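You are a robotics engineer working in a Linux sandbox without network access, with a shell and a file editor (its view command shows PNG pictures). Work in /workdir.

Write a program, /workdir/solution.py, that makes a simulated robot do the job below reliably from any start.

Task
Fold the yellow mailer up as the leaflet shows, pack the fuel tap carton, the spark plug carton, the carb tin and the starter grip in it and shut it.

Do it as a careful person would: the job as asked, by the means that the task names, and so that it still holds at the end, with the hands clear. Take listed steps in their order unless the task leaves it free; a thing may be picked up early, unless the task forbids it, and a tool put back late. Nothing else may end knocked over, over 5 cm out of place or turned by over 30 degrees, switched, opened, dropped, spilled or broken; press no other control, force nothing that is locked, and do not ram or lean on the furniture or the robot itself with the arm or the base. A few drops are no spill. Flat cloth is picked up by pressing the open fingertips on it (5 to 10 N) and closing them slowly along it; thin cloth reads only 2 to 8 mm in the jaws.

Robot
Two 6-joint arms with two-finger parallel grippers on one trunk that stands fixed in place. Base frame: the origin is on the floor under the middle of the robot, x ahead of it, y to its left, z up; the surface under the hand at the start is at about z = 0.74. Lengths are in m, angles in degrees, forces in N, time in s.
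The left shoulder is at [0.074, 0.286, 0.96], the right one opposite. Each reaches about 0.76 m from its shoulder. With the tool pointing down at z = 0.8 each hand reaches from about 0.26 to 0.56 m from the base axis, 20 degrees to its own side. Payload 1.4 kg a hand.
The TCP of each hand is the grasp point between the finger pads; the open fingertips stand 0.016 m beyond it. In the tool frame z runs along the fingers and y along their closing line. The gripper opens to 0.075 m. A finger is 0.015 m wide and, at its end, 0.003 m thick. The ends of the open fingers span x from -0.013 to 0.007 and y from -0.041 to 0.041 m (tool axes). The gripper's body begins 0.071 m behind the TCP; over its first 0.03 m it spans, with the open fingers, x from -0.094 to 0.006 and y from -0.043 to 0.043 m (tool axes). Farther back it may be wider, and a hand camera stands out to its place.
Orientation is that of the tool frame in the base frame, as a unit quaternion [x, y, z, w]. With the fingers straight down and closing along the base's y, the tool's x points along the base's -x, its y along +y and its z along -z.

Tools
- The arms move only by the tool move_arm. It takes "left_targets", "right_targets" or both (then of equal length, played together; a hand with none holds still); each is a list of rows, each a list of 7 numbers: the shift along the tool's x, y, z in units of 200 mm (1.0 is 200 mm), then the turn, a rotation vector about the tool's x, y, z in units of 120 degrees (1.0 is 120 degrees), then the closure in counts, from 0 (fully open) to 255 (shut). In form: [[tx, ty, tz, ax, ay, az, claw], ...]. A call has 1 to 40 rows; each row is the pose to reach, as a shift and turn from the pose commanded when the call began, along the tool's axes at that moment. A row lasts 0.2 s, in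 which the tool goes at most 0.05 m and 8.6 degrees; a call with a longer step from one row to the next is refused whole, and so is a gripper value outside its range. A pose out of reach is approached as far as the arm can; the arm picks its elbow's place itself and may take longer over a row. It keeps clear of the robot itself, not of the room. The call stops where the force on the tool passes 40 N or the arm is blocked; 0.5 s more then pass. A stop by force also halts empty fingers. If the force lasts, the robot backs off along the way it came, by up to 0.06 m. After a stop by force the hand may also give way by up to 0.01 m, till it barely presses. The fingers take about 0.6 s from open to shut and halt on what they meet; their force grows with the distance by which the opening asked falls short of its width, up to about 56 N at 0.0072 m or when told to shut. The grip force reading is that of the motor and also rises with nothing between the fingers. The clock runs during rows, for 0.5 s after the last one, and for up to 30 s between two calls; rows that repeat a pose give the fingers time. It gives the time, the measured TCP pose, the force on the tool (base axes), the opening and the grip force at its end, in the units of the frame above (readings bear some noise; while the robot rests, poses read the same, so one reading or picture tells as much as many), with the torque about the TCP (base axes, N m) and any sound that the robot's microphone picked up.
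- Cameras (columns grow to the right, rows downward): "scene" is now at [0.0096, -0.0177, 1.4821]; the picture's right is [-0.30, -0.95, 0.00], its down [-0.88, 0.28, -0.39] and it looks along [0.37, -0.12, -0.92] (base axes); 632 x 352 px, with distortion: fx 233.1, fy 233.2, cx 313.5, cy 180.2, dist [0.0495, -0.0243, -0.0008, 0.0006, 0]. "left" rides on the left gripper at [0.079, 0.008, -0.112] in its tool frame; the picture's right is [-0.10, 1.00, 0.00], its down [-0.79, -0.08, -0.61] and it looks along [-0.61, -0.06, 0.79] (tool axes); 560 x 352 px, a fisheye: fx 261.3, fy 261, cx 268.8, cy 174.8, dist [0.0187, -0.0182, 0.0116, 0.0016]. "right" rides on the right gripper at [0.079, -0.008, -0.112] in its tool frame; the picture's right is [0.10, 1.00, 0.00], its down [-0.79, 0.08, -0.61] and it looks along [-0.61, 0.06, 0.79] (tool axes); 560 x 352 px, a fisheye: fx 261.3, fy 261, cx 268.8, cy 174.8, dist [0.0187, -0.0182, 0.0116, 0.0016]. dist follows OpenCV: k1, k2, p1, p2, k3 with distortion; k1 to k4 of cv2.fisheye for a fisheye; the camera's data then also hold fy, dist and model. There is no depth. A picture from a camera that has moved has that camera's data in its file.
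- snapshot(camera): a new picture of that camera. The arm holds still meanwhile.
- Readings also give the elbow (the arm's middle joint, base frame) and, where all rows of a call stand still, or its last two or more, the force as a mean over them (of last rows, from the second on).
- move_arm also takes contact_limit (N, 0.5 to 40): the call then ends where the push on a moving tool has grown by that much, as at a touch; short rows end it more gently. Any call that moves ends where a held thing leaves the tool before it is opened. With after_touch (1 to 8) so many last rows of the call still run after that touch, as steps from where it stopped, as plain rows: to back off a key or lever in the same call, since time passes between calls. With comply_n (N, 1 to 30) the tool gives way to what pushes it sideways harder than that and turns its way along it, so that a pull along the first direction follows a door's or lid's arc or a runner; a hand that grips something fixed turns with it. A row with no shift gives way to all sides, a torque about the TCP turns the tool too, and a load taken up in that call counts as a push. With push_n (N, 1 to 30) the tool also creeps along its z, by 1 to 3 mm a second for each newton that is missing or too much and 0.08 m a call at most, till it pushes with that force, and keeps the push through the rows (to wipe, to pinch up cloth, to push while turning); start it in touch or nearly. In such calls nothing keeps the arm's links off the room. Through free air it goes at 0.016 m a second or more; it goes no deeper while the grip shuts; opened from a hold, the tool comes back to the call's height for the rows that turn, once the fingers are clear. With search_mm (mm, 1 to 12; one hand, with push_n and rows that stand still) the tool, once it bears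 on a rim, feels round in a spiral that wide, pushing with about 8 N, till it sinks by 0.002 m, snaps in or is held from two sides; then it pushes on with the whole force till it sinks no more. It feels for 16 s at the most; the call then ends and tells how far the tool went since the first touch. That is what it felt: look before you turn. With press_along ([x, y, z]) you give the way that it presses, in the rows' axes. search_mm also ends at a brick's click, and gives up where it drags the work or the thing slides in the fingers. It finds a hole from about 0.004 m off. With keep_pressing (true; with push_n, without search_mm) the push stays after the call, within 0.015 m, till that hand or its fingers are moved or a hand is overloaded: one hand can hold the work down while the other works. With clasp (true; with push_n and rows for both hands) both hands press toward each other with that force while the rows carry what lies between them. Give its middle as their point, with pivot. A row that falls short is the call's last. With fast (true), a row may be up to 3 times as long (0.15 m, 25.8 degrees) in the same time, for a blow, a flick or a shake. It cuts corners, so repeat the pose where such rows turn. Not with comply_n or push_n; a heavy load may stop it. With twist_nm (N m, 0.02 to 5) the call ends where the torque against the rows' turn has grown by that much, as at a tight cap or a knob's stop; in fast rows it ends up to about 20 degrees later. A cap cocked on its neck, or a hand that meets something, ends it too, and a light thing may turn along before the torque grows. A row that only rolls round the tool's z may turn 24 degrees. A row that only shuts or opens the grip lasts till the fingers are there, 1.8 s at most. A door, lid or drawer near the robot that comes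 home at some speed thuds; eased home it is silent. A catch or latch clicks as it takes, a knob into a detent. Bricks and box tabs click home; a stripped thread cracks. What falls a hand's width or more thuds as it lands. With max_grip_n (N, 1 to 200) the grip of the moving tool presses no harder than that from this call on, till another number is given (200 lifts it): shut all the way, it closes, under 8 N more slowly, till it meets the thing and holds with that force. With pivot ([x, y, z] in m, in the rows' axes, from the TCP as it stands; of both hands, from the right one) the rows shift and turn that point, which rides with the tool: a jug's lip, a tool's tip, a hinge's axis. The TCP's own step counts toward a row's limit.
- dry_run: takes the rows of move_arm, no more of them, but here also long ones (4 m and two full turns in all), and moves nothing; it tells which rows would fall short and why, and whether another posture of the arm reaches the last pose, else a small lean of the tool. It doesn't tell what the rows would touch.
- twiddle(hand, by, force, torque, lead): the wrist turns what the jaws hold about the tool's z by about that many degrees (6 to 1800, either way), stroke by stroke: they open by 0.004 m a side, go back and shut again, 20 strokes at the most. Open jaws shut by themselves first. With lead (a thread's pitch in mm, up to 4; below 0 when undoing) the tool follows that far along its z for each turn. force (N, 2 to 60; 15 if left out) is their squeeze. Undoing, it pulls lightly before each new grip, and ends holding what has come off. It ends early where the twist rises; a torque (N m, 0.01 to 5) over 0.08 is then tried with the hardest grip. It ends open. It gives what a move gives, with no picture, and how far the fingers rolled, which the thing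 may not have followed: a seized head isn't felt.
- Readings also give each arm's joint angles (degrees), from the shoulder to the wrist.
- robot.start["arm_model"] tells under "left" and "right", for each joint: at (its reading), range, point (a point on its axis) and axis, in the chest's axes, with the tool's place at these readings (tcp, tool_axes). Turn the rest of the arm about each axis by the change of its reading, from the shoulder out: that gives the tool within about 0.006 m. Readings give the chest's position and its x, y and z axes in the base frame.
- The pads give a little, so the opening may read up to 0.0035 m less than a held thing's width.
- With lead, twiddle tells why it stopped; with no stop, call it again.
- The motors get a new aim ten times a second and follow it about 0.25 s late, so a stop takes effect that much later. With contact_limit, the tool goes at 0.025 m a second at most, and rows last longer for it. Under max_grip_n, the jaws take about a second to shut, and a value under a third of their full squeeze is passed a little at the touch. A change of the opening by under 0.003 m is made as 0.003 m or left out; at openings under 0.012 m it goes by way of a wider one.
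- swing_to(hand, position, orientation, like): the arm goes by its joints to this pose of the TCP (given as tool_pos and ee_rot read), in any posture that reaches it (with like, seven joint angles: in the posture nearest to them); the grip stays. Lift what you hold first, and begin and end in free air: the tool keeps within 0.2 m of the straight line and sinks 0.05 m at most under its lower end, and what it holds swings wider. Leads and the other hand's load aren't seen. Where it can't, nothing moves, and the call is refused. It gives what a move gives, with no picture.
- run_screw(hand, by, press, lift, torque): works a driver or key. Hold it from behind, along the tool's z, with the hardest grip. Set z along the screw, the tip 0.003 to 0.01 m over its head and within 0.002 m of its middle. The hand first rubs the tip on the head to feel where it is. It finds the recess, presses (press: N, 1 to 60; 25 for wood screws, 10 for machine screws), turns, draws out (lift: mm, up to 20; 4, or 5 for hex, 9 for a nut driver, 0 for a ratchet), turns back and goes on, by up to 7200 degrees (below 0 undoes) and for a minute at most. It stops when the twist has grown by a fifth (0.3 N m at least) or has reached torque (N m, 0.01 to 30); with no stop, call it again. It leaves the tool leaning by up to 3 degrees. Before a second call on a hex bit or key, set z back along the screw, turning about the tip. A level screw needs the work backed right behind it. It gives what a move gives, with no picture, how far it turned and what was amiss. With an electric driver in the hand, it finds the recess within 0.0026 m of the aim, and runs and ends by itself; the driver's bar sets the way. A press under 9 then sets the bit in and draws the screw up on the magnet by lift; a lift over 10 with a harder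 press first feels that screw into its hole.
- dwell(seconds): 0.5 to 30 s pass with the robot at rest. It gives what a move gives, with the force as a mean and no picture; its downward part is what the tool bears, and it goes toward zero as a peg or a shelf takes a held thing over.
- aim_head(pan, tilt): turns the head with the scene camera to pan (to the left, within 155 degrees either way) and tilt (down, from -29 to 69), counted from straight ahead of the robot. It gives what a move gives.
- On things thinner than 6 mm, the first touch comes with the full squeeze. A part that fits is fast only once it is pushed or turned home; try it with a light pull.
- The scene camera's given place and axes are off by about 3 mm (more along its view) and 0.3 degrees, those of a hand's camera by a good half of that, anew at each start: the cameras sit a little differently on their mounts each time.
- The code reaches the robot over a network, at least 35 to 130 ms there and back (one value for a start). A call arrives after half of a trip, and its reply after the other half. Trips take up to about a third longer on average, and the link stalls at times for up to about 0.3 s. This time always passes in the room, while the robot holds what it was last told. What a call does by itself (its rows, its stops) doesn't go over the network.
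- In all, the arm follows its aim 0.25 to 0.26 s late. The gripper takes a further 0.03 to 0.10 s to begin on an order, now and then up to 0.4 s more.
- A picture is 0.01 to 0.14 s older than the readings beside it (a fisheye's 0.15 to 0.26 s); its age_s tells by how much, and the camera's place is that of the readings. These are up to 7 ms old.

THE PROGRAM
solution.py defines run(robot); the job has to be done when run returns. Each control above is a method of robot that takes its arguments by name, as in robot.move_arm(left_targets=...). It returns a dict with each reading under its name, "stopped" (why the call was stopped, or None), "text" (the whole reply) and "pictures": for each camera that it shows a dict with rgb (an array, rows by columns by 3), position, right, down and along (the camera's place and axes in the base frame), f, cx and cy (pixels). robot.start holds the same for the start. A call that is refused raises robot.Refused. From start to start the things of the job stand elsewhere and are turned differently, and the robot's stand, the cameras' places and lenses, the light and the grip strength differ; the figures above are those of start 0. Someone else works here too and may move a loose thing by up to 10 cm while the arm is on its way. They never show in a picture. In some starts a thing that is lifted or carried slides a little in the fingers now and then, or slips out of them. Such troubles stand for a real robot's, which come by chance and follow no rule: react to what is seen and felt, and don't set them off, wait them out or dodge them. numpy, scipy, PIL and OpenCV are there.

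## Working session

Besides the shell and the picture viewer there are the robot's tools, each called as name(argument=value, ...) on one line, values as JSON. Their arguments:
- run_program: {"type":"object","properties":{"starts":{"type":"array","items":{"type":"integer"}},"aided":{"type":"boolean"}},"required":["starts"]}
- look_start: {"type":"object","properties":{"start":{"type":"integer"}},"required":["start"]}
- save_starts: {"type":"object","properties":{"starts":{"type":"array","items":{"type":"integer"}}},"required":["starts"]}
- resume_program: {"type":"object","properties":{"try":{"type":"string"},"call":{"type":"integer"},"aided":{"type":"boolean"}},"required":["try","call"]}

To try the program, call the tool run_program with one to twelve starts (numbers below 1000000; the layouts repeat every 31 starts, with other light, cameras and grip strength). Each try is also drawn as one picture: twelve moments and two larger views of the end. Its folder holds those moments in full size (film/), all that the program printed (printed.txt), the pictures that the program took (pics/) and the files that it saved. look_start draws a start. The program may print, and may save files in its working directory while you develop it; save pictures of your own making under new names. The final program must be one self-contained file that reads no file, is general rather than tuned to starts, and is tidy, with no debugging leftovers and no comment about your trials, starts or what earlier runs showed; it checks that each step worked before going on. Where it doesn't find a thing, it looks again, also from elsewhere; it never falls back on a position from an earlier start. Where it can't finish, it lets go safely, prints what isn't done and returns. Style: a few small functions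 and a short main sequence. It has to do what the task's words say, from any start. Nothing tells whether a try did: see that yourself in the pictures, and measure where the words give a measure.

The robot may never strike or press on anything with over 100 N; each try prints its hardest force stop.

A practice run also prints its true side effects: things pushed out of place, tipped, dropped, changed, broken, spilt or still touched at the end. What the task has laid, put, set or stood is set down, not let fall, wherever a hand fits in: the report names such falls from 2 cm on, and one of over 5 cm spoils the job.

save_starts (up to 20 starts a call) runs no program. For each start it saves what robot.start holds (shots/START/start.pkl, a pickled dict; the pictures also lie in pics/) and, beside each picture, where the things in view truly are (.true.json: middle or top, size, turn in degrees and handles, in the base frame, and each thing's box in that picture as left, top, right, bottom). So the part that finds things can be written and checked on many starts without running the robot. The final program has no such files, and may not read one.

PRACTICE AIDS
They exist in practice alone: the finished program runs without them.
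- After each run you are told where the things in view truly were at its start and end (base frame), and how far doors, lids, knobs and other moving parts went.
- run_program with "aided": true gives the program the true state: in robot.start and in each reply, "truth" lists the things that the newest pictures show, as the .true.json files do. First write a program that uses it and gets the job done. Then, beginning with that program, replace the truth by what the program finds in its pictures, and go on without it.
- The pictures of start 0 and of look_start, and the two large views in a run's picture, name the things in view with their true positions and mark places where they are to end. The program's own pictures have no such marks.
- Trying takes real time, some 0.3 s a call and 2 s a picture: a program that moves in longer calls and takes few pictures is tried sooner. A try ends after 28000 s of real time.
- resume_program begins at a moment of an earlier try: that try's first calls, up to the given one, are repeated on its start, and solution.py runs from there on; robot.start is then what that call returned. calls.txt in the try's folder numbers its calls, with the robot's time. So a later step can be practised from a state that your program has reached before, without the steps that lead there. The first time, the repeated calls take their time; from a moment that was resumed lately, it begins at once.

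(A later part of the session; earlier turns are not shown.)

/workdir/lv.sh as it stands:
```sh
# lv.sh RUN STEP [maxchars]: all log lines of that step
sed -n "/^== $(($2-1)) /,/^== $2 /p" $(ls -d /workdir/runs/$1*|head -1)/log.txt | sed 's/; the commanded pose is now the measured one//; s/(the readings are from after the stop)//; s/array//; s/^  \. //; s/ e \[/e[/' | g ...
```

run_program(starts=[0,1,2,3,4,5,6,7,14,17], aided=true)

```text
start 0: the program ran to its end; ended at 1030 s after 433 calls; force stops 0; side effects: none; picture: runs/071_start0/film.png
truly, at the start (base frame, m): yellow mailer middle [0.275, -0.074, 0.741], turned -75.0 degrees; fuel tap carton middle [0.272, -0.419, 0.751], turned -132.0 degrees; yellow mailer inside top [0.279, -0.073, 0.743], turned -75.0 degrees; spark plug carton middle [0.213, 0.213, 0.751], turned -33.0 degrees; carb tin middle [0.365, -0.356, 0.749], turned -113.0 degrees; starter grip middle [0.441, 0.219, 0.749], turned 50.0 degrees; yellow mailer left outer wall middle [0.239, 0.062, 0.741], turned to 0.0 degrees (shut 90.0, open 0.0); yellow mailer right wall top middle [0.319, -0.243, 0.741], turned to 0.0 degrees (shut 90.0, open 0.0); yellow mailer right outer wall middle [0.31, -0.209, 0.741], turned to 0.0 degrees (shut 90.0, open 0.0); yellow mailer right inner wall middle [0.328, -0.276, 0.741], turned to 0.0 degrees (shut 90.0, open 0.0); yellow mailer left wall top middle [0.23, 0.095, 0.741], turned to 0.0 degrees (shut 90.0, open 0.0); yellow mailer left back ear middle [0.334, 0.081, 0.741], turned to 0.0 degrees (shut 90.0, open 0.0); yellow mailer left inner wall middle [0.222, 0.129, 0.741], turned to 0.0 degrees (shut 90.0, open 0.0); yellow mailer right front ear middle [0.215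, -0.229, 0.741], turned to -0.0 degrees (shut 90.0, open 0.0); yellow mailer right back ear middle [0.403, -0.18, 0.741], turned to 0.0 degrees (shut 90.0, open 0.0); yellow mailer left front ear middle [0.147, 0.032, 0.741], turned to -0.0 degrees (shut 90.0, open 0.0)
truly, at the end (base frame, m): yellow mailer middle [0.436, 0.037, 0.741], turned -88.0 degrees; fuel tap carton middle [0.272, -0.419, 0.751], turned -132.0 degrees; yellow mailer inside top [0.44, 0.037, 0.743], turned -88.0 degrees; spark plug carton middle [0.447, 0.452, 0.751], turned -50.0 degrees; carb tin middle [0.445, -0.456, 0.749], turned -114.0 degrees; starter grip middle [0.334, 0.452, 0.749], turned 0.0 degrees; yellow mailer left inner wall middle [0.43, 0.206, 0.797], turned to 0.8 degrees (shut 90.0, open 0.0); yellow mailer left wall top middle [0.43, 0.205, 0.762], turned to 73.2 degrees (shut 90.0, open 0.0); yellow mailer right wall top middle [0.44, -0.069, 0.805], turned to 79.5 degrees (shut 90.0, open 0.0); yellow mailer left lid wing middle [0.504, 0.159, 0.871], turned to 7.5 degrees (shut 90.0, open 0.0); yellow mailer left front ear middle [0.396, 0.14, 0.772], turned to 90.2 degrees (shut 90.0, open 0.0); yellow mailer left outer wall middle [0.431, 0.175, 0.75], turned to 15.8 degrees (shut 90.0, open 0.0); yellow mailer right outer wall middle [0.44, -0.072, 0.773], turned to 89.7 degrees (shut 90.0, open 0.0); yellow mailer right lid wing middle [0.516, -0.081, 0.87], turned to 0.8 degrees (shut 90.0, open 0.0); yellow mailer right inner wall middle [0.439, -0.065, 0.775], turned to 99.7 degrees (shut 90.0, open 0.0); yellow mailer left back ear middle [0.468, 0.143, 0.771], turned to 89.3 degrees (shut 90.0, open 0.0)
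truly, parts that move: yellow mailer left outer wall turns from 90 (shut) to 0 (open) degrees: 0 at the start, -5.9 to 90.6 on the way, 15.8 at the end; yellow mailer right wall top turns from 90 (shut) to 0 (open) degrees: 0 at the start, -0.7 to 97.6 on the way, 79.5 at the end; yellow mailer right outer wall turns from 90 (shut) to 0 (open) degrees: 0 at the start, 0 to 90.7 on the way, 89.7 at the end; yellow mailer right inner wall turns from 90 (shut) to 0 (open) degrees: 0 at the start, 0 to 110.9 on the way, 99.7 at the end; yellow mailer left wall top turns from 90 (shut) to 0 (open) degrees: 0 at the start, -0.2 to 129.4 on the way, 73.2 at the end; yellow mailer left back ear turns from 90 (shut) to 0 (open) degrees: 0 at the start, -29.4 to 161.8 on the way, 89.3 at the end; yellow mailer left inner wall turns from 90 (shut) to 0 (open) degrees: 0 at the start, -0.9 to 12.1 on the way, 0.8 at the end; yellow mailer right front ear turns from 90 (shut) to 0 (open) degrees: -0 at the start, -0 to 169 on the way, 89.6 at the end

start 1: the program ran to its end; ended at 1006 s after 435 calls; force stops 0; side effects: none; picture: runs/071_start1/film.png
truly, at the start (base frame, m): yellow mailer middle [0.438, -0.121, 0.741], turned -61.0 degrees; fuel tap carton middle [0.428, -0.42, 0.751], turned 70.0 degrees; yellow mailer inside top [0.441, -0.119, 0.743], turned -61.0 degrees; spark plug carton middle [0.565, 0.249, 0.751], turned 67.0 degrees; carb tin middle [0.675, -0.349, 0.749], turned 90.0 degrees; starter grip middle [0.436, 0.194, 0.749], turned -48.0 degrees; yellow mailer left inner wall middle [0.338, 0.063, 0.741], turned to 0.0 degrees (shut 90.0, open 0.0); yellow mailer left wall top middle [0.354, 0.033, 0.741], turned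 to 0.0 degrees (shut 90.0, open 0.0); yellow mailer left front ear middle [0.288, -0.049, 0.741], turned to -0.0 degrees (shut 90.0, open 0.0); yellow mailer left outer wall middle [0.371, 0.002, 0.741], turned to 0.0 degrees (shut 90.0, open 0.0); yellow mailer front wall middle [0.352, -0.168, 0.741], turned to 0.0 degrees (shut 90.0, open 0.0); yellow mailer right front ear middle [0.417, -0.286, 0.741], turned to -0.0 degrees (shut 90.0, open 0.0); yellow mailer left back ear middle [0.458, 0.044, 0.741], turned to 0.0 degrees (shut 90.0, open 0.0); yellow mailer right outer wall middle [0.505, -0.244, 0.741], turned to 0.0 degrees (shut 90.0, open 0.0); yellow mailer right wall top middle [0.521, -0.275, 0.741], turned to 0.0 degrees (shut 90.0, open 0.0); yellow mailer right inner wall middle [0.538, -0.305, 0.741], turned to 0.0 degrees (shut 90.0, open 0.0)
truly, at the end (base frame, m): yellow mailer middle [0.484, 0.005, 0.741], turned -92.0 degrees; fuel tap carton middle [0.428, -0.42, 0.751], turned 70.0 degrees; yellow mailer inside top [0.488, 0.005, 0.743], turned -92.0 degrees; spark plug carton middle [0.337, 0.452, 0.751], turned 0.0 degrees; carb tin middle [0.33, -0.457, 0.749], turned 90.0 degrees; starter grip middle [0.452, 0.452, 0.749], turned 0.0 degrees; yellow mailer right inner wall middle [0.478, -0.158, 0.796], turned to 44.7 degrees (shut 90.0, open 0.0); yellow mailer left front ear middle [0.427, 0.115, 0.784], turned to 84.3 degrees (shut 90.0, open 0.0); yellow mailer right wall top middle [0.478, -0.165, 0.763], turned to 44.3 degrees (shut 90.0, open 0.0); yellow mailer left inner wall middle [0.492, 0.214, 0.742], turned to 0.1 degrees (shut 90.0, open 0.0); yellow mailer right front ear middle [0.42, -0.098, 0.784], turned to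 90.0 degrees (shut 90.0, open 0.0); yellow mailer left wall top middle [0.49, 0.179, 0.742], turned to -0.2 degrees (shut 90.0, open 0.0); yellow mailer right outer wall middle [0.479, -0.134, 0.751], turned to 17.2 degrees (shut 90.0, open 0.0); yellow mailer left outer wall middle [0.489, 0.145, 0.742], turned to 0.2 degrees (shut 90.0, open 0.0); yellow mailer right back ear middle [0.526, -0.105, 0.779], turned to 84.9 degrees (shut 90.0, open 0.0); yellow mailer left back ear middle [0.534, 0.106, 0.779], turned to 94.2 degrees (shut 90.0, open 0.0)
truly, parts that move: yellow mailer left inner wall turns from 90 (shut) to 0 (open) degrees: 0 at the start, 0 to 1.2 on the way, 0.1 at the end; yellow mailer left wall top turns from 90 (shut) to 0 (open) degrees: 0 at the start, -0.2 to 4.2 on the way, -0.2 at the end; yellow mailer left front ear turns from 90 (shut) to 0 (open) degrees: -0 at the start, -0 to 169.4 on the way, 84.3 at the end; yellow mailer left outer wall turns from 90 (shut) to 0 (open) degrees: 0 at the start, -5.3 to 1.6 on the way, 0.2 at the end; yellow mailer front wall turns from 90 (shut) to 0 (open) degrees: 0 at the start, 0 to 92.1 on the way, 53.5 at the end; yellow mailer right front ear turns from 90 (shut) to 0 (open) degrees: -0 at the start, -0 to 172 on the way, 90 at the end; yellow mailer left back ear turns from 90 (shut) to 0 (open) degrees: 0 at the start, -28.3 to 158.4 on the way, 94.2 at the end; yellow mailer right outer wall turns from 90 (shut) to 0 (open) degrees: 0 at the start, 0 to 90.8 on the way, 17.2 at the end

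start 2: the program ran to its end; ended at 945 s after 406 calls; force stops 0; side effects: none; picture: runs/071_start2/film.png
truly, at the start (base frame, m): yellow mailer middle [0.373, -0.084, 0.741], turned -84.0 degrees; fuel tap carton middle [0.281, -0.361, 0.751], turned 70.0 degrees; yellow mailer inside top [0.377, -0.084, 0.743], turned -84.0 degrees; spark plug carton middle [0.504, 0.267, 0.751], turned 80.0 degrees; carb tin middle [0.51, -0.311, 0.749], turned -6.0 degrees; starter grip middle [0.5, 0.134, 0.749], turned -55.0 degrees; yellow mailer left wall top middle [0.354, 0.09, 0.741], turned to 0.0 degrees (shut 90.0, open 0.0); yellow mailer left inner wall middle [0.351, 0.124, 0.741], turned to 0.0 degrees (shut 90.0, open 0.0); yellow mailer right front ear middle [0.292, -0.229, 0.741], turned to -0.0 degrees (shut 90.0, open 0.0); yellow mailer left outer wall middle [0.358, 0.055, 0.741], turned to 0.0 degrees (shut 90.0, open 0.0); yellow mailer right outer wall middle [0.389, -0.223, 0.741], turned to 0.0 degrees (shut 90.0, open 0.0); yellow mailer right wall top middle [0.392, -0.258, 0.741], turned to 0.0 degrees (shut 90.0, open 0.0); yellow mailer left front ear middle [0.262, 0.039, 0.741], turned to -0.0 degrees (shut 90.0, open 0.0); yellow mailer right inner wall middle [0.396, -0.292, 0.741], turned to 0.0 degrees (shut 90.0, open 0.0); yellow mailer front wall middle [0.276, -0.095, 0.741], turned to 0.0 degrees (shut 90.0, open 0.0); yellow mailer left back ear middle [0.455, 0.06, 0.741], turned to 0.0 degrees (shut 90.0, open 0.0)
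truly, at the end (base frame, m): yellow mailer middle [0.477, 0.0, 0.741], turned -95.0 degrees; fuel tap carton middle [0.331, -0.454, 0.751], turned 1.0 degrees; yellow mailer inside top [0.481, 0.0, 0.743], turned -95.0 degrees; spark plug carton middle [0.324, 0.453, 0.751], turned 0.0 degrees; carb tin middle [0.443, -0.454, 0.749], turned -7.0 degrees; starter grip middle [0.444, 0.453, 0.749], turned 1.0 degrees; yellow mailer right inner wall middle [0.462, -0.159, 0.8], turned to 43.7 degrees (shut 90.0, open 0.0); yellow mailer right wall top middle [0.461, -0.168, 0.768], turned to 43.4 degrees (shut 90.0, open 0.0); yellow mailer left front ear middle [0.426, 0.112, 0.784], turned to 86.5 degrees (shut 90.0, open 0.0); yellow mailer right front ear middle [0.407, -0.099, 0.784], turned to 90.3 degrees (shut 90.0, open 0.0); yellow mailer left inner wall middle [0.495, 0.209, 0.742], turned to 0.1 degrees (shut 90.0, open 0.0); yellow mailer right outer wall middle [0.464, -0.137, 0.753], turned to 21.2 degrees (shut 90.0, open 0.0); yellow mailer left wall top middle [0.492, 0.174, 0.742], turned to -0.2 degrees (shut 90.0, open 0.0); yellow mailer right lid wing middle [0.545, -0.127, 0.87], turned to 1.4 degrees (shut 90.0, open 0.0); yellow mailer left outer wall middle [0.489, 0.14, 0.742], turned to 0.1 degrees (shut 90.0, open 0.0); yellow mailer right back ear middle [0.507, -0.106, 0.775], turned to 92.4 degrees (shut 90.0, open 0.0)
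truly, parts that move: yellow mailer left wall top turns from 90 (shut) to 0 (open) degrees: 0 at the start, -0.2 to 5.2 on the way, -0.2 at the end; yellow mailer left inner wall turns from 90 (shut) to 0 (open) degrees: 0 at the start, 0 to 1.2 on the way, 0.1 at the end; yellow mailer right front ear turns from 90 (shut) to 0 (open) degrees: -0 at the start, -0 to 171.9 on the way, 90.3 at the end; yellow mailer left outer wall turns from 90 (shut) to 0 (open) degrees: 0 at the start, -6.6 to 1.3 on the way, 0.1 at the end; yellow mailer right outer wall turns from 90 (shut) to 0 (open) degrees: 0 at the start, 0 to 90.8 on the way, 21.2 at the end; yellow mailer right wall top turns from 90 (shut) to 0 (open) degrees: 0 at the start, -0.7 to 95.8 on the way, 43.4 at the end; yellow mailer left front ear turns from 90 (shut) to 0 (open) degrees: -0 at the start, -0 to 168.5 on the way, 86.5 at the end; yellow mailer right inner wall turns from 90 (shut) to 0 (open) degrees: 0 at the start, 0 to 104 on the way, 43.7 at the end

start 3: the program ran to its end; ended at 852 s after 384 calls; force stops 0; side effects: none; picture: runs/071_start3/film.png
truly, at the start (base frame, m): yellow mailer middle [0.414, 0.027, 0.741], turned -107.0 degrees; fuel tap carton middle [0.448, -0.223, 0.751], turned -123.0 degrees; yellow mailer inside top [0.418, 0.025, 0.743], turned -107.0 degrees; spark plug carton middle [0.263, 0.239, 0.751], turned 169.0 degrees; carb tin middle [0.449, -0.455, 0.749], turned -157.0 degrees; starter grip middle [0.363, 0.335, 0.749], turned 174.0 degrees; yellow mailer front wall middle [0.32, 0.055, 0.741], turned to 0.0 degrees (shut 90.0, open 0.0); yellow mailer left front ear middle [0.36, 0.183, 0.741], turned to -0.0 degrees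 (shut 90.0, open 0.0); yellow mailer left outer wall middle [0.454, 0.161, 0.741], turned to 0.0 degrees (shut 90.0, open 0.0); yellow mailer left wall top middle [0.464, 0.194, 0.741], turned to 0.0 degrees (shut 90.0, open 0.0); yellow mailer right front ear middle [0.282, -0.075, 0.741], turned to -0.0 degrees (shut 90.0, open 0.0); yellow mailer left inner wall middle [0.474, 0.227, 0.741], turned to 0.0 degrees (shut 90.0, open 0.0); yellow mailer back wall middle [0.508, -0.001, 0.741], turned to -0.0 degrees (shut 90.0, open 0.0); yellow mailer right outer wall middle [0.374, -0.108, 0.741], turned to 0.0 degrees (shut 90.0, open 0.0); yellow mailer left back ear middle [0.545, 0.128, 0.741], turned to 0.0 degrees (shut 90.0, open 0.0); yellow mailer right wall top middle [0.364, -0.141, 0.741], turned to 0.0 degrees (shut 90.0, open 0.0)
truly, at the end (base frame, m): yellow mailer middle [0.464, 0.008, 0.741], turned -96.0 degrees; fuel tap carton middle [0.333, -0.451, 0.751], turned -180.0 degrees; yellow mailer inside top [0.468, 0.008, 0.743], turned -96.0 degrees; spark plug carton middle [0.445, 0.456, 0.752], turned 180.0 degrees; carb tin middle [0.449, -0.455, 0.749], turned -157.0 degrees; starter grip middle [0.334, 0.453, 0.749], turned 180.0 degrees; yellow mailer right inner wall middle [0.447, -0.15, 0.791], turned to 56.2 degrees (shut 90.0, open 0.0); yellow mailer right wall top middle [0.446, -0.162, 0.76], turned to 46.0 degrees (shut 90.0, open 0.0); yellow mailer left front ear middle [0.416, 0.119, 0.784], turned to 89.9 degrees (shut 90.0, open 0.0); yellow mailer right front ear middle [0.393, -0.089, 0.784], turned to 90.2 degrees (shut 90.0, open 0.0); yellow mailer left inner wall middle [0.487, 0.216, 0.742], turned to 0.1 degrees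 (shut 90.0, open 0.0); yellow mailer right outer wall middle [0.449, -0.13, 0.749], turned to 14.0 degrees (shut 90.0, open 0.0); yellow mailer left wall top middle [0.483, 0.182, 0.742], turned to -0.1 degrees (shut 90.0, open 0.0); yellow mailer right lid wing middle [0.535, -0.121, 0.87], turned to 1.4 degrees (shut 90.0, open 0.0); yellow mailer left outer wall middle [0.48, 0.147, 0.742], turned to 0.1 degrees (shut 90.0, open 0.0); yellow mailer right back ear middle [0.494, -0.103, 0.776], turned to 84.9 degrees (shut 90.0, open 0.0)
truly, parts that move: yellow mailer front wall turns from 90 (shut) to 0 (open) degrees: 0 at the start, 0 to 92.1 on the way, 53.5 at the end; yellow mailer left front ear turns from 90 (shut) to 0 (open) degrees: -0 at the start, -0 to 171.7 on the way, 89.9 at the end; yellow mailer left outer wall turns from 90 (shut) to 0 (open) degrees: 0 at the start, -6.2 to 1.2 on the way, 0.1 at the end; yellow mailer left wall top turns from 90 (shut) to 0 (open) degrees: 0 at the start, -0.2 to 4.8 on the way, -0.1 at the end; yellow mailer right front ear turns from 90 (shut) to 0 (open) degrees: -0 at the start, -0 to 172 on the way, 90.2 at the end; yellow mailer left inner wall turns from 90 (shut) to 0 (open) degrees: 0 at the start, 0 to 1.2 on the way, 0.1 at the end; yellow mailer back wall turns from 90 (shut) to 0 (open) degrees: -0 at the start, -4.3 to 144.5 on the way, 81.7 at the end; yellow mailer right outer wall turns from 90 (shut) to 0 (open) degrees: 0 at the start, 0 to 90.8 on the way, 14 at the end

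start 4: the program ran to its end; ended at 1056 s after 459 calls; force stops 0; side effects: none; picture: runs/071_start4/film.png
truly, at the start (base frame, m): yellow mailer middle [0.318, -0.091, 0.741], turned -76.0 degrees; fuel tap carton middle [0.435, -0.378, 0.751], turned 57.0 degrees; yellow mailer inside top [0.321, -0.09, 0.743], turned -76.0 degrees; spark plug carton middle [0.305, 0.307, 0.751], turned 161.0 degrees; carb tin middle [0.197, -0.365, 0.749], turned 14.0 degrees; starter grip middle [0.457, 0.168, 0.749], turned 105.0 degrees; yellow mailer left outer wall middle [0.285, 0.045, 0.741], turned to 0.0 degrees (shut 90.0, open 0.0); yellow mailer right outer wall middle [0.351, -0.227, 0.741], turned to 0.0 degrees (shut 90.0, open 0.0); yellow mailer right wall top middle [0.359, -0.261, 0.741], turned to 0.0 degrees (shut 90.0, open 0.0); yellow mailer left wall top middle [0.276, 0.079, 0.741], turned to 0.0 degrees (shut 90.0, open 0.0); yellow mailer right inner wall middle [0.367, -0.294, 0.741], turned to 0.0 degrees (shut 90.0, open 0.0); yellow mailer left inner wall middle [0.268, 0.113, 0.741], turned to 0.0 degrees (shut 90.0, open 0.0); yellow mailer left front ear middle [0.192, 0.018, 0.741], turned to -0.0 degrees (shut 90.0, open 0.0); yellow mailer right back ear middle [0.443, -0.199, 0.741], turned to 0.0 degrees (shut 90.0, open 0.0); yellow mailer left back ear middle [0.38, 0.063, 0.741], turned to 0.0 degrees (shut 90.0, open 0.0); yellow mailer right front ear middle [0.255, -0.245, 0.741], turned to -0.0 degrees (shut 90.0, open 0.0)
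truly, at the end (base frame, m): yellow mailer middle [0.442, 0.038, 0.741], turned -90.0 degrees; fuel tap carton middle [0.325, -0.458, 0.751], turned 0.0 degrees; yellow mailer inside top [0.446, 0.038, 0.743], turned -90.0 degrees; spark plug carton middle [0.329, 0.452, 0.751], turned 180.0 degrees; carb tin middle [0.442, -0.459, 0.749], turned 64.0 degrees; starter grip middle [0.449, 0.451, 0.749], turned 179.0 degrees; yellow mailer left inner wall middle [0.442, 0.207, 0.795], turned to 1.1 degrees (shut 90.0, open 0.0); yellow mailer left wall top middle [0.442, 0.207, 0.761], turned to 75.1 degrees (shut 90.0, open 0.0); yellow mailer right wall top middle [0.443, -0.067, 0.805], turned to 82.8 degrees (shut 90.0, open 0.0); yellow mailer left front ear middle [0.406, 0.143, 0.772], turned to 89.8 degrees (shut 90.0, open 0.0); yellow mailer left outer wall middle [0.442, 0.177, 0.749], turned to 14.4 degrees (shut 90.0, open 0.0); yellow mailer left lid wing middle [0.513, 0.158, 0.871], turned to 6.6 degrees (shut 90.0, open 0.0); yellow mailer right outer wall middle [0.443, -0.071, 0.773], turned to 89.6 degrees (shut 90.0, open 0.0); yellow mailer right lid wing middle [0.516, -0.083, 0.871], turned to 1.0 degrees (shut 90.0, open 0.0); yellow mailer right inner wall middle [0.443, -0.064, 0.774], turned to 96.5 degrees (shut 90.0, open 0.0); yellow mailer left back ear middle [0.479, 0.145, 0.772], turned to 86.0 degrees (shut 90.0, open 0.0)
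truly, parts that move: yellow mailer left outer wall turns from 90 (shut) to 0 (open) degrees: 0 at the start, -7.5 to 90.5 on the way, 14.4 at the end; yellow mailer right outer wall turns from 90 (shut) to 0 (open) degrees: 0 at the start, 0 to 90.8 on the way, 89.6 at the end; yellow mailer right wall top turns from 90 (shut) to 0 (open) degrees: 0 at the start, -0.7 to 97.3 on the way, 82.8 at the end; yellow mailer left wall top turns from 90 (shut) to 0 (open) degrees: 0 at the start, -0.2 to 129.9 on the way, 75.1 at the end; yellow mailer right inner wall turns from 90 (shut) to 0 (open) degrees: 0 at the start, 0 to 110.2 on the way, 96.5 at the end; yellow mailer left inner wall turns from 90 (shut) to 0 (open) degrees: 0 at the start, -0.8 to 12.2 on the way, 1.1 at the end; yellow mailer left front ear turns from 90 (shut) to 0 (open) degrees: -0 at the start, -0 to 167.4 on the way, 89.8 at the end; yellow mailer right back ear turns from 90 (shut) to 0 (open) degrees: 0 at the start, -22.8 to 158.3 on the way, 89.6 at the end

start 5: the program ran to its end; ended at 1031 s after 445 calls; force stops 0; side effects: none; picture: runs/071_start5/film.png
truly, at the start (base frame, m): yellow mailer middle [0.297, 0.094, 0.741], turned -101.0 degrees; fuel tap carton middle [0.252, -0.302, 0.751], turned 158.0 degrees; yellow mailer inside top [0.301, 0.094, 0.743], turned -101.0 degrees; spark plug carton middle [0.359, 0.439, 0.751], turned -131.0 degrees; carb tin middle [0.369, -0.168, 0.749], turned -179.0 degrees; starter grip middle [0.533, 0.257, 0.749], turned 24.0 degrees; yellow mailer right outer wall middle [0.27, -0.043, 0.741], turned to 0.0 degrees (shut 90.0, open 0.0); yellow mailer right wall top middle [0.264, -0.077, 0.741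], turned to 0.0 degrees (shut 90.0, open 0.0); yellow mailer right inner wall middle [0.257, -0.111, 0.741], turned to 0.0 degrees (shut 90.0, open 0.0); yellow mailer right front ear middle [0.176, -0.02, 0.741], turned to -0.0 degrees (shut 90.0, open 0.0); yellow mailer right back ear middle [0.366, -0.056, 0.741], turned to 0.0 degrees (shut 90.0, open 0.0); yellow mailer left outer wall middle [0.323, 0.232, 0.741], turned to 0.0 degrees (shut 90.0, open 0.0); yellow mailer left wall top middle [0.33, 0.266, 0.741], turned to 0.0 degrees (shut 90.0, open 0.0); yellow mailer left inner wall middle [0.336, 0.3, 0.741], turned to 0.0 degrees (shut 90.0, open 0.0); yellow mailer left front ear middle [0.227, 0.245, 0.741], turned to -0.0 degrees (shut 90.0, open 0.0); yellow mailer left back ear middle [0.417, 0.208, 0.741], turned to 0.0 degrees (shut 90.0, open 0.0)
truly, at the end (base frame, m): yellow mailer middle [0.437, 0.0, 0.741], turned -92.0 degrees; fuel tap carton middle [0.325, -0.453, 0.751], turned 179.0 degrees; yellow mailer inside top [0.441, 0.0, 0.743], turned -92.0 degrees; spark plug carton middle [0.359, 0.439, 0.751], turned -131.0 degrees; carb tin middle [0.44, -0.455, 0.749], turned -180.0 degrees; starter grip middle [0.446, 0.454, 0.749], turned 0.0 degrees; yellow mailer left inner wall middle [0.441, 0.158, 0.798], turned to 46.0 degrees (shut 90.0, open 0.0); yellow mailer left wall top middle [0.442, 0.168, 0.767], turned to 45.2 degrees (shut 90.0, open 0.0); yellow mailer right wall top middle [0.434, -0.106, 0.805], turned to 82.8 degrees (shut 90.0, open 0.0); yellow mailer left front ear middle [0.403, 0.105, 0.772], turned to 90.3 degrees (shut 90.0, open 0.0); yellow mailer left outer wall middle [0.441, 0.138, 0.752], turned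 to 20.3 degrees (shut 90.0, open 0.0); yellow mailer right outer wall middle [0.434, -0.109, 0.773], turned to 89.6 degrees (shut 90.0, open 0.0); yellow mailer right lid wing middle [0.513, -0.123, 0.87], turned to 1.1 degrees (shut 90.0, open 0.0); yellow mailer left lid wing middle [0.517, 0.118, 0.87], turned to 6.6 degrees (shut 90.0, open 0.0); yellow mailer right inner wall middle [0.434, -0.102, 0.774], turned to 96.5 degrees (shut 90.0, open 0.0); yellow mailer left back ear middle [0.477, 0.106, 0.772], turned to 84.8 degrees (shut 90.0, open 0.0)
truly, parts that move: yellow mailer right outer wall turns from 90 (shut) to 0 (open) degrees: 0 at the start, -0.1 to 90.7 on the way, 89.6 at the end; yellow mailer right wall top turns from 90 (shut) to 0 (open) degrees: 0 at the start, -0.7 to 97.6 on the way, 82.8 at the end; yellow mailer right inner wall turns from 90 (shut) to 0 (open) degrees: 0 at the start, 0 to 100.5 on the way, 96.5 at the end; yellow mailer right front ear turns from 90 (shut) to 0 (open) degrees: -0 at the start, -0 to 171.1 on the way, 89.7 at the end; yellow mailer right back ear turns from 90 (shut) to 0 (open) degrees: 0 at the start, -26.7 to 152.6 on the way, 89.6 at the end; yellow mailer left outer wall turns from 90 (shut) to 0 (open) degrees: 0 at the start, -6.8 to 90.5 on the way, 20.3 at the end; yellow mailer left wall top turns from 90 (shut) to 0 (open) degrees: 0 at the start, -0.1 to 96.8 on the way, 45.2 at the end; yellow mailer left inner wall turns from 90 (shut) to 0 (open) degrees: 0 at the start, 0 to 107.5 on the way, 46 at the end

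start 6: the program ran to its end; ended at 1264 s after 567 calls; force stops 1, the hardest at 40 N; side effects: none; picture: runs/071_start6/film.png
truly, at the start (base frame, m): yellow mailer middle [0.302, 0.088, 0.741], turned -102.0 degrees; fuel tap carton middle [0.401, -0.245, 0.751], turned 51.0 degrees; yellow mailer inside top [0.306, 0.087, 0.743], turned -102.0 degrees; spark plug carton middle [0.385, 0.414, 0.751], turned 101.0 degrees; carb tin middle [0.255, -0.327, 0.749], turned 27.0 degrees; starter grip middle [0.477, 0.293, 0.749], turned 156.0 degrees; yellow mailer right outer wall middle [0.272, -0.049, 0.741], turned to 0.0 degrees (shut 90.0, open 0.0); yellow mailer right wall top middle [0.265, -0.083, 0.741], turned to 0.0 degrees (shut 90.0, open 0.0); yellow mailer left outer wall middle [0.333, 0.225, 0.741], turned to 0.0 degrees (shut 90.0, open 0.0); yellow mailer right inner wall middle [0.257, -0.116, 0.741], turned to 0.0 degrees (shut 90.0, open 0.0); yellow mailer left wall top middle [0.34, 0.259, 0.741], turned to 0.0 degrees (shut 90.0, open 0.0); yellow mailer left back ear middle [0.426, 0.199, 0.741], turned to 0.0 degrees (shut 90.0, open 0.0); yellow mailer right front ear middle [0.179, -0.023, 0.741], turned to -0.0 degrees (shut 90.0, open 0.0); yellow mailer right back ear middle [0.368, -0.064, 0.741], turned to 0.0 degrees (shut 90.0, open 0.0); yellow mailer left inner wall middle [0.347, 0.292, 0.741], turned to 0.0 degrees (shut 90.0, open 0.0); yellow mailer left front ear middle [0.237, 0.241, 0.741], turned to -0.0 degrees (shut 90.0, open 0.0)
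truly, at the end (base frame, m): yellow mailer left wall top middle [0.412, 0.102, 0.805], turned to 81.4 degrees (shut 90.0, open 0.0); yellow mailer right wall top middle [0.417, -0.108, 0.805], turned to 83.2 degrees (shut 90.0, open 0.0); yellow mailer left outer wall middle [0.412, 0.105, 0.773], turned to 89.6 degrees (shut 90.0, open 0.0); yellow mailer left lid wing middle [0.412, 0.091, 0.779], turned to 97.2 degrees (shut 90.0, open 0.0); yellow mailer left inner wall middle [0.412, 0.098, 0.774], turned to 97.9 degrees (shut 90.0, open 0.0); yellow mailer right outer wall middle [0.417, -0.112, 0.773], turned to 89.6 degrees (shut 90.0, open 0.0); yellow mailer right lid wing middle [0.416, -0.097, 0.779], turned to 97.1 degrees (shut 90.0, open 0.0); yellow mailer right inner wall middle [0.417, -0.104, 0.774], turned to 96.1 degrees (shut 90.0, open 0.0); yellow mailer lid middle [0.415, -0.003, 0.802], turned to 90.9 degrees (shut 90.0, open 0.0); yellow mailer back wall middle [0.48, -0.002, 0.773], turned to 91.1 degrees (shut 90.0, open 0.0); yellow mailer front wall middle [0.347, -0.005, 0.773], turned to 89.3 degrees (shut 90.0, open 0.0); mailer leaflet middle [0.704, -0.315, 0.873], turned -97.0 degrees
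truly, parts that move: yellow mailer right outer wall turns from 90 (shut) to 0 (open) degrees: 0 at the start, 0 to 90.8 on the way, 89.6 at the end; yellow mailer right wall top turns from 90 (shut) to 0 (open) degrees: 0 at the start, -0.7 to 94.5 on the way, 83.2 at the end; yellow mailer left outer wall turns from 90 (shut) to 0 (open) degrees: 0 at the start, -7.4 to 90.5 on the way, 89.6 at the end; yellow mailer right inner wall turns from 90 (shut) to 0 (open) degrees: 0 at the start, 0 to 100.9 on the way, 96.1 at the end; yellow mailer left wall top turns from 90 (shut) to 0 (open) degrees: 0 at the start, -0.2 to 93.7 on the way, 81.4 at the end; yellow mailer left back ear turns from 90 (shut) to 0 (open) degrees: 0 at the start, -27.8 to 156 on the way, 89.6 at the end; yellow mailer right front ear turns from 90 (shut) to 0 (open) degrees: -0 at the start, -0 to 172 on the way, 89.6 at the end; yellow mailer right back ear turns from 90 (shut) to 0 (open) degrees: 0 at the start, -27.8 to 151.7 on the way, 89.6 at the end

start 7: the program ran to its end; ended at 252 s after 209 calls; force stops 0; side effects: none; picture: runs/071_start7/film.png
truly, at the start (base frame, m): yellow mailer middle [0.259, -0.087, 0.741], turned -89.0 degrees; fuel tap carton middle [0.256, -0.384, 0.751], turned -179.0 degrees; yellow mailer inside top [0.263, -0.086, 0.743], turned -89.0 degrees; spark plug carton middle [0.405, 0.243, 0.751], turned 92.0 degrees; carb tin middle [0.391, -0.38, 0.749], turned 128.0 degrees; starter grip middle [0.223, 0.223, 0.749], turned -69.0 degrees; yellow mailer left outer wall middle [0.258, 0.053, 0.741], turned to 0.0 degrees (shut 90.0, open 0.0); yellow mailer left wall top middle [0.257, 0.088, 0.741], turned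 to 0.0 degrees (shut 90.0, open 0.0); yellow mailer left back ear middle [0.355, 0.049, 0.741], turned to 0.0 degrees (shut 90.0, open 0.0); yellow mailer left inner wall middle [0.257, 0.123, 0.741], turned to 0.0 degrees (shut 90.0, open 0.0); yellow mailer left front ear middle [0.161, 0.047, 0.741], turned to -0.0 degrees (shut 90.0, open 0.0); yellow mailer back wall middle [0.358, -0.085, 0.741], turned to -0.0 degrees (shut 90.0, open 0.0); yellow mailer right wall top middle [0.262, -0.261, 0.741], turned to 0.0 degrees (shut 90.0, open 0.0); yellow mailer front wall middle [0.162, -0.088, 0.741], turned to 0.0 degrees (shut 90.0, open 0.0); yellow mailer right inner wall middle [0.262, -0.296, 0.741], turned to 0.0 degrees (shut 90.0, open 0.0); yellow mailer right outer wall middle [0.261, -0.227, 0.741], turned to 0.0 degrees (shut 90.0, open 0.0)
truly, at the end (base frame, m): yellow mailer middle [0.259, -0.087, 0.741], turned -89.0 degrees; fuel tap carton middle [0.329, -0.455, 0.751], turned 178.0 degrees; yellow mailer inside top [0.263, -0.086, 0.743], turned -89.0 degrees; spark plug carton middle [0.332, 0.454, 0.751], turned 180.0 degrees; carb tin middle [0.448, -0.456, 0.749], turned 128.0 degrees; starter grip middle [0.223, 0.223, 0.749], turned -69.0 degrees; yellow mailer right inner wall middle [0.262, -0.296, 0.741], turned to 0.0 degrees (shut 90.0, open 0.0); yellow mailer left inner wall middle [0.257, 0.123, 0.741], turned to 0.0 degrees (shut 90.0, open 0.0); yellow mailer right wall top middle [0.262, -0.261, 0.741], turned to 0.0 degrees (shut 90.0, open 0.0); yellow mailer left wall top middle [0.257, 0.088, 0.741], turned to 0.0 degrees (shut 90.0, open 0.0); yellow mailer left back ear middle [0.355, 0.049, 0.741], turned to 0.0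 degrees (shut 90.0, open 0.0); yellow mailer right back ear middle [0.358, -0.22, 0.741], turned to 0.0 degrees (shut 90.0, open 0.0); yellow mailer left outer wall middle [0.258, 0.053, 0.741], turned to 0.0 degrees (shut 90.0, open 0.0); yellow mailer right outer wall middle [0.261, -0.227, 0.741], turned to 0.0 degrees (shut 90.0, open 0.0); yellow mailer left lid wing middle [0.454, 0.036, 0.741], turned to 0.0 degrees (shut 90.0, open 0.0); yellow mailer right lid wing middle [0.457, -0.205, 0.741], turned to 0.0 degrees (shut 90.0, open 0.0)
truly, parts that move: yellow mailer left outer wall turns from 90 (shut) to 0 (open) degrees: 0 at the start, 0 to 0 on the way, 0 at the end; yellow mailer left wall top turns from 90 (shut) to 0 (open) degrees: 0 at the start, 0 to 0 on the way, 0 at the end; yellow mailer left back ear turns from 90 (shut) to 0 (open) degrees: 0 at the start, 0 to 0 on the way, 0 at the end; yellow mailer left inner wall turns from 90 (shut) to 0 (open) degrees: 0 at the start, 0 to 0 on the way, 0 at the end; yellow mailer left front ear turns from 90 (shut) to 0 (open) degrees: -0 at the start, -0 to -0 on the way, -0 at the end; yellow mailer back wall turns from 90 (shut) to 0 (open) degrees: -0 at the start, -0 to -0 on the way, -0 at the end; yellow mailer right wall top turns from 90 (shut) to 0 (open) degrees: 0 at the start, 0 to 0 on the way, 0 at the end; yellow mailer front wall turns from 90 (shut) to 0 (open) degrees: 0 at the start, 0 to 0 on the way, 0 at the end

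start 14: the program ran to its end; ended at 1445 s after 629 calls; force stops 2, the hardest at 40 N; side effects: none; picture: runs/071_start14/film.png
truly, at the start (base frame, m): yellow mailer middle [0.463, -0.017, 0.741], turned -2.0 degrees; fuel tap carton middle [0.383, -0.252, 0.751], turned -1.0 degrees; yellow mailer inside top [0.463, -0.013, 0.743], turned -2.0 degrees; spark plug carton middle [0.207, 0.263, 0.751], turned 37.0 degrees; carb tin middle [0.475, -0.263, 0.749], turned 67.0 degrees; starter grip middle [0.427, 0.416, 0.749], turned 110.0 degrees; yellow mailer left front ear middle [0.325, -0.109, 0.741], turned to -0.0 degrees (shut 90.0, open 0.0); yellow mailer left outer wall middle [0.323, -0.012, 0.741], turned to 0.0 degrees (shut 90.0, open 0.0); yellow mailer left wall top middle [0.288, -0.011, 0.741], turned to 0.0 degrees (shut 90.0, open 0.0); yellow mailer left inner wall middle [0.254, -0.01, 0.741], turned to 0.0 degrees (shut 90.0, open 0.0); yellow mailer front wall middle [0.46, -0.115, 0.741], turned to 0.0 degrees (shut 90.0, open 0.0); yellow mailer left lid wing middle [0.349, 0.183, 0.741], turned to 0.0 degrees (shut 90.0, open 0.0); yellow mailer left back ear middle [0.332, 0.084, 0.741], turned to 0.0 degrees (shut 90.0, open 0.0); yellow mailer lid middle [0.469, 0.177, 0.741], turned to 0.0 degrees (shut 90.0, open 0.0); yellow mailer back wall middle [0.466, 0.081, 0.741], turned to -0.0 degrees (shut 90.0, open 0.0); yellow mailer tuck flap middle [0.472, 0.27, 0.741], turned to -0.0 degrees (shut 90.0, open 0.0)
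truly, at the end (base frame, m): yellow mailer middle [0.372, 0.076, 0.741], turned -96.0 degrees; yellow mailer left lid wing middle [0.38, 0.173, 0.823], turned to 89.0 degrees (shut 90.0, open 0.0); yellow mailer right lid wing middle [0.36, -0.017, 0.823], turned to 97.7 degrees (shut 90.0, open 0.0); yellow mailer left wall top middle [0.383, 0.181, 0.805], turned to 89.0 degrees (shut 90.0, open 0.0); yellow mailer right wall top middle [0.361, -0.028, 0.805], turned to 82.6 degrees (shut 90.0, open 0.0); yellow mailer left outer wall middle [0.384, 0.184, 0.773], turned to 89.6 degrees (shut 90.0, open 0.0); yellow mailer right outer wall middle [0.361, -0.032, 0.773], turned to 89.6 degrees (shut 90.0, open 0.0); yellow mailer tuck flap middle [0.304, 0.084, 0.884], turned to 20.0 degrees (shut 90.0, open 0.0); yellow mailer lid middle [0.384, 0.075, 0.841], turned to 55.0 degrees (shut 90.0, open 0.0); yellow mailer front wall middle [0.306, 0.083, 0.773], turned to 89.6 degrees (shut 90.0, open 0.0); mailer leaflet middle [0.716, -0.354, 0.873], turned -89.0 degrees
truly, parts that move: yellow mailer left front ear turns from 90 (shut) to 0 (open) degrees: -0 at the start, -0 to 167.8 on the way, 89.6 at the end; yellow mailer left outer wall turns from 90 (shut) to 0 (open) degrees: 0 at the start, -6.2 to 90.5 on the way, 89.6 at the end; yellow mailer left wall top turns from 90 (shut) to 0 (open) degrees: 0 at the start, -0.2 to 94 on the way, 89 at the end; yellow mailer left inner wall turns from 90 (shut) to 0 (open) degrees: 0 at the start, -1 to 108.4 on the way, 90.4 at the end; yellow mailer front wall turns from 90 (shut) to 0 (open) degrees: 0 at the start, 0 to 92.1 on the way, 89.6 at the end; yellow mailer left lid wing turns from 90 (shut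) to 0 (open) degrees: 0 at the start, -9.4 to 171.7 on the way, 89 at the end; yellow mailer left back ear turns from 90 (shut) to 0 (open) degrees: 0 at the start, -23.1 to 154.1 on the way, 89.6 at the end; yellow mailer lid turns from 90 (shut) to 0 (open) degrees: 0 at the start, -22.3 to 88.6 on the way, 55 at the end

start 17: the program ran to its end; ended at 883 s after 376 calls; force stops 0; side effects: none; picture: runs/071_start17/film.png
truly, at the start (base frame, m): yellow mailer middle [0.398, -0.045, 0.741], turned -33.0 degrees; fuel tap carton middle [0.286, -0.479, 0.751], turned 13.0 degrees; yellow mailer inside top [0.4, -0.042, 0.743], turned -33.0 degrees; spark plug carton middle [0.24, 0.228, 0.751], turned -35.0 degrees; carb tin middle [0.336, -0.315, 0.749], turned 36.0 degrees; starter grip middle [0.243, 0.322, 0.749], turned 179.0 degrees; yellow mailer left back ear middle [0.337, 0.109, 0.741], turned to 0.0 degrees (shut 90.0, open 0.0); yellow mailer left outer wall middle [0.281, 0.031, 0.741], turned to 0.0 degrees (shut 90.0, open 0.0); yellow mailer left wall top middle [0.251, 0.05, 0.741], turned to 0.0 degrees (shut 90.0, open 0.0); yellow mailer left inner wall middle [0.222, 0.068, 0.741], turned to 0.0 degrees (shut 90.0, open 0.0); yellow mailer left lid wing middle [0.403, 0.185, 0.741], turned to 0.0 degrees (shut 90.0, open 0.0); yellow mailer back wall middle [0.452, 0.037, 0.741], turned to -0.0 degrees (shut 90.0, open 0.0); yellow mailer lid middle [0.504, 0.118, 0.741], turned to 0.0 degrees (shut 90.0, open 0.0); yellow mailer left front ear middle [0.233, -0.053, 0.741], turned to -0.0 degrees (shut 90.0, open 0.0); yellow mailer front wall middle [0.345, -0.127, 0.741], turned to 0.0 degrees (shut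 90.0, open 0.0); yellow mailer tuck flap middle [0.554, 0.196, 0.741], turned to -0.0 degrees (shut 90.0, open 0.0)
truly, at the end (base frame, m): yellow mailer middle [0.474, 0.009, 0.741], turned -94.0 degrees; fuel tap carton middle [0.286, -0.479, 0.751], turned 13.0 degrees; yellow mailer inside top [0.478, 0.009, 0.743], turned -94.0 degrees; spark plug carton middle [0.451, 0.453, 0.751], turned -1.0 degrees; carb tin middle [0.447, -0.457, 0.749], turned 36.0 degrees; starter grip middle [0.338, 0.455, 0.749], turned 180.0 degrees; yellow mailer right inner wall middle [0.463, -0.151, 0.791], turned to 53.1 degrees (shut 90.0, open 0.0); yellow mailer right wall top middle [0.463, -0.162, 0.76], turned to 46.5 degrees (shut 90.0, open 0.0); yellow mailer right front ear middle [0.407, -0.092, 0.784], turned to 90.0 degrees (shut 90.0, open 0.0); yellow mailer left front ear middle [0.42, 0.119, 0.784], turned to 87.3 degrees (shut 90.0, open 0.0); yellow mailer left inner wall middle [0.487, 0.218, 0.742], turned to 0.1 degrees (shut 90.0, open 0.0); yellow mailer right outer wall middle [0.465, -0.13, 0.749], turned to 14.3 degrees (shut 90.0, open 0.0); yellow mailer left wall top middle [0.485, 0.184, 0.742], turned to -0.1 degrees (shut 90.0, open 0.0); yellow mailer right lid wing middle [0.544, -0.116, 0.871], turned to 1.4 degrees (shut 90.0, open 0.0); yellow mailer left outer wall middle [0.482, 0.149, 0.742], turned to 0.0 degrees (shut 90.0, open 0.0); yellow mailer right back ear middle [0.506, -0.1, 0.774], turned to 86.3 degrees (shut 90.0, open 0.0)
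truly, parts that move: yellow mailer left back ear turns from 90 (shut) to 0 (open) degrees: 0 at the start, -28.6 to 154.4 on the way, 91.9 at the end; yellow mailer left outer wall turns from 90 (shut) to 0 (open) degrees: 0 at the start, -5.2 to 1.4 on the way, 0 at the end; yellow mailer left wall top turns from 90 (shut) to 0 (open) degrees: 0 at the start, -0.2 to 4.2 on the way, -0.1 at the end; yellow mailer left inner wall turns from 90 (shut) to 0 (open) degrees: 0 at the start, 0 to 1.2 on the way, 0.1 at the end; yellow mailer left lid wing turns from 90 (shut) to 0 (open) degrees: 0 at the start, -5 to 17.7 on the way, 6.6 at the end; yellow mailer back wall turns from 90 (shut) to 0 (open) degrees: -0 at the start, -1.7 to 147.7 on the way, 84.6 at the end; yellow mailer lid turns from 90 (shut) to 0 (open) degrees: 0 at the start, -4.7 to 11.1 on the way, 0.3 at the end; yellow mailer left front ear turns from 90 (shut) to 0 (open) degrees: -0 at the start, -0 to 169.4 on the way, 87.3 at the end
```

```bash
cd /workdir; for s in 1 2 3 17; do sh lv.sh 071_start$s/ 11 1500; done 2>&1 | head -0; sed -i 's#$(ls -d /workdir/runs/$1\*|head -1)#$(ls -d /workdir/runs/$1 /workdir/runs/$1* 2>/dev/null|sort|head -1)#' lv.sh; for s in 1 2 3 17 6 0; do echo "# $s"; sh lv.sh 071_start$s 11 900; done
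```

```text
# 1
341 R [74 -135 122]e[-5 -4 -16] w 0|343 R [100 -190 122]e[1 0 1] w 0|345 R [-8 -93 113]e[-3 4 0] w 0|346 R [-8 -84 62]e[-8 -7 -12] w 55|347 R [-8 -99 23]e[-9 0 -2] w 24|348 R [-8 -107 18]e[-7 3 3] w 17|349 R [-8 -105 36]e[-1 8 -4] w 31|350 R [-8 -105 36]e[-2 2 -3] w 16|351 R [-8 -105 26]e[-4 1 4] w 16|352 R [-8 -105 100]e[-2 1 -4] w 30|353 R [-8 -105 36]e[0 0 28] w 28|354 R [-8 -105 26]e[-4 -4 31] w 28|355 R [-8 -105 100]e[-1 -1 -4] w 31|356 R [-8 -105 36]e[2 -3 26] w 23|357 R [-8 -105 26]e[-1 -7 30] w 22|358 R [-8 -105 100]e[0 -2 -4] w 30|359 L [-78 -71 35]e[-2 -2 -3] w 36|360 L [-78 -81 90]e[-1 -1 -3] w 36| look19 c366 [444 9 0] err[-6 3 0] mis0.04 front=66/54 back=79 lid=6 LFe=88/91 LBe=100 Lo=5/0 RFe=92/89 Ro=40/41 Rt=17/53 Ri=88/53| CHECK FAILED|368 L [-97 -70 29]e[-2 -2 -1] w 40|369 L [-79 -70 33]e[2 -1 1] w 2|370 L [-63 -70 35]e[3 -2 2] w 2| look20 c373 [455 0 1] err[4 -4 1] mis0.

# 2
312 R [74 -135 122]e[1 -2 -1] w 0|314 R [100 -190 122]e[0 1 2] w 0|316 R [-8 -93 113]e[-4 2 -1] w 0|317 R [-8 -84 62]e[-8 -6 -11] w 55|318 R [-8 -99 23]e[-10 0 -1] w 23|319 R [-8 -107 18]e[-7 4 4] w 16|320 R [-8 -105 36]e[-1 8 -3] w 30|321 R [-8 -105 36]e[-2 3 -2] w 16|322 R [-8 -105 26]e[-4 4 3] w 16|323 R [-8 -105 100]e[-2 0 -3] w 30|324 R [-8 -105 36]e[0 0 27] w 28|325 R [-8 -105 26]e[-4 -2 29] w 25|326 R [-8 -105 100]e[-1 -1 -3] w 30|327 R [-8 -105 36]e[2 -4 26] w 20|328 R [-8 -105 26]e[-1 -6 28] w 20|329 R [-8 -105 100]e[-1 -3 -4] w 30|330 L [-75 -71 35]e[0 -2 -2] w 36|331 L [-75 -81 90]e[-1 -1 -4] w 36| look18 c337 [442 9 0] err[-7 4 -1] mis0.04 front=67/54 back=77 lid=8 LFe=89/95 LBe=100 Lo=7/0 RFe=90/97 Ro=34/38 Rt=58/52 Ri=47/52| CHECK FAILED|339 L [-97 -70 30]e[-1 -1 0] w 40|340 L [-78 -70 33]e[4 2 4] w 3|341 L [-63 -70 35]e[6 2 5] w 3| look19 c344 [453 0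 0] err[1 -1 0] mis0.05

# 3
310 R [74 -135 122]e[1 -1 -1] w 0|312 R [100 -190 122]e[-1 -1 1] w 0|314 R [-8 -93 113]e[-5 1 -1] w 0|315 R [-8 -84 62]e[-7 -6 -8] w 55|316 R [-8 -99 23]e[-6 2 1] w 22| TEXT 317 stopped in row 2 (right hand): the held thing left the tool|swing 318 0.7 stopped (right hand): the held thing left the tool| TEXT 318 stopped (right hand): the held thing left the tool|swing 319 0.8 | TEXT 321 stopped in row 4 (right hand): the held thing left the tool|swing 322 0.8 |swing 323 0.8 |324 R [-8 -107 18]e[-1 4 1] w 16|325 R [-8 -105 36]e[0 6 -2] w 30|326 R [-8 -105 36]e[0 4 -1] w 13|327 R [-8 -105 26]e[-2 3 4] w 13|328 R [-8 -105 100]e[-1 1 -4] w 30|329 R [-8 -105 36]e[7 12 30] w 0|330 R [-8 -105 26]e[3 13 31] w 0|331 R [-8 -105 100]e[-2 1 -4] w 30|332 R [-8 -105 36]e[1 -1 25] w 26|333 R [-8 -105 26]e[-2 -4 27] w 26|334 R [-8 -105 100]e[-1 -2 -3] w 30|335 L [-77 -70 35]e[-1 -1 -1] w 36|336 L [-77 -8

# 17
 near 304 [260 153 -27]| near 305 [189 155 -28]|306 R [74 -135 122]e[2 -2 -2] w 0| near 307 [192 155 -26]|308 R [100 -190 122]e[0 -1 1] w 0| near 308 [240 130 -26]|310 R [-8 -93 113]e[-4 1 -1] w 0|311 R [-8 -84 62]e[-9 -7 -11] w 55|312 R [-8 -99 23]e[-10 0 -1] w 24| TEXT 313 stopped in row 6 (right hand): the held thing left the tool|swing 314 0.8 |swing 315 0.9 |316 R [-8 -107 18]e[-4 3 3] w 16|317 R [-8 -105 36]e[-1 5 -3] w 30|318 R [-8 -105 36]e[-2 2 -3] w 14|319 R [-8 -105 26]e[-5 3 -1] w 14|320 R [-8 -105 100]e[-1 0 -4] w 30|321 R [-8 -105 36]e[5 17 31] w 0|322 R [-8 -105 26]e[0 18 31] w 0|323 R [-8 -105 100]e[-2 1 -4] w 30|324 R [-8 -105 36]e[1 -2 25] w 23|325 R [-8 -105 26]e[-3 -3 26] w 23|326 R [-8 -105 100]e[-1 -2 -3] w 30|327 L [-76 -70 35]e[-1 -2 -2] w 36|328 L [-76 -80 90]e[-2 -1 -3] w 36| look19 c334 [446 14 -3] err[-8 2 -1] mis0.05 front=70/54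 back=80 lid=5 LFe=89/92 LBe=10

# 6
317 R [74 -135 122]e[2 -2 -1] w 0|319 R [100 -190 122]e[-1 0 1] w 0|321 R [-8 -93 113]e[-5 2 -1] w 0|322 R [-8 -84 62]e[-10 -8 -11] w 55|323 R [-8 -99 23]e[-11 0 -2] w 24| TEXT 324 heard: click, click| TEXT 324 stopped in row 6 (right hand): the held thing left the tool|swing 325 0.7 |swing 326 0.8 |327 R [-8 -107 18]e[-5 2 1] w 12|328 R [-8 -105 36]e[-2 -1 -3] w 30|329 R [-8 -105 36]e[-1 -1 -1] w 9|330 R [-8 -105 26]e[-5 -1 -5] w 9|331 R [-8 -105 100]e[0 0 -4] w 30|332 L [-75 -69 35]e[-1 -1 -2] w 36|333 L [-75 -79 90]e[-2 -1 -3] w 36| look20 c339 [436 14 2] err[0 1 1] mis0.03 front=91/90 back=88/88 LFe=89/93 LBe=99/93 RFe=83/90 RBe=89 Ro=90/90 Rt=73/83 Ri=97/97| look21 c343 [435 14 2] err[0 2 1] mis0.03 LBe=99/93|

# 0
 near 303 [254 153 -26]| near 304 [183 160 -26]|305 R [74 -135 122]e[2 -1 0] w 0| near 306 [186 160 -26]|307 R [100 -190 122]e[1 1 1] w 0| near 307 [231 132 -18]|309 R [-8 -93 113]e[-3 1 0] w 0|310 R [-8 -84 62]e[-9 -5 -9] w 56|311 R [-8 -99 23]e[-8 1 -1] w 24| TEXT 312 stopped in row 6 (right hand): the held thing left the tool|swing 313 0.8 |swing 314 0.9 |315 R [-8 -107 18]e[-5 3 3] w 14|316 R [-8 -105 36]e[-1 0 -3] w 30|317 R [-8 -105 36]e[-1 1 -2] w 9| TEXT 318 heard: click, click|318 R [-8 -105 26]e[-3 1 4] w 9|319 R [-8 -105 100]e[-1 0 -4] w 30|320 L [-79 -64 35]e[-2 -3 -4] w 36|321 L [-79 -74 90]e[-1 -1 -3] w 36| look19 c327 [433 48 4] err[0 1 0] mis0.03 front=94/90 back=89/88 LFe=91/101 RFe=85/90 RBe=87 Ro=91/90 Rt=70/80 Ri=92/99| look20 c331 [433 48 4] err[0 1 0] mis0.03 LFe=92/101|
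```

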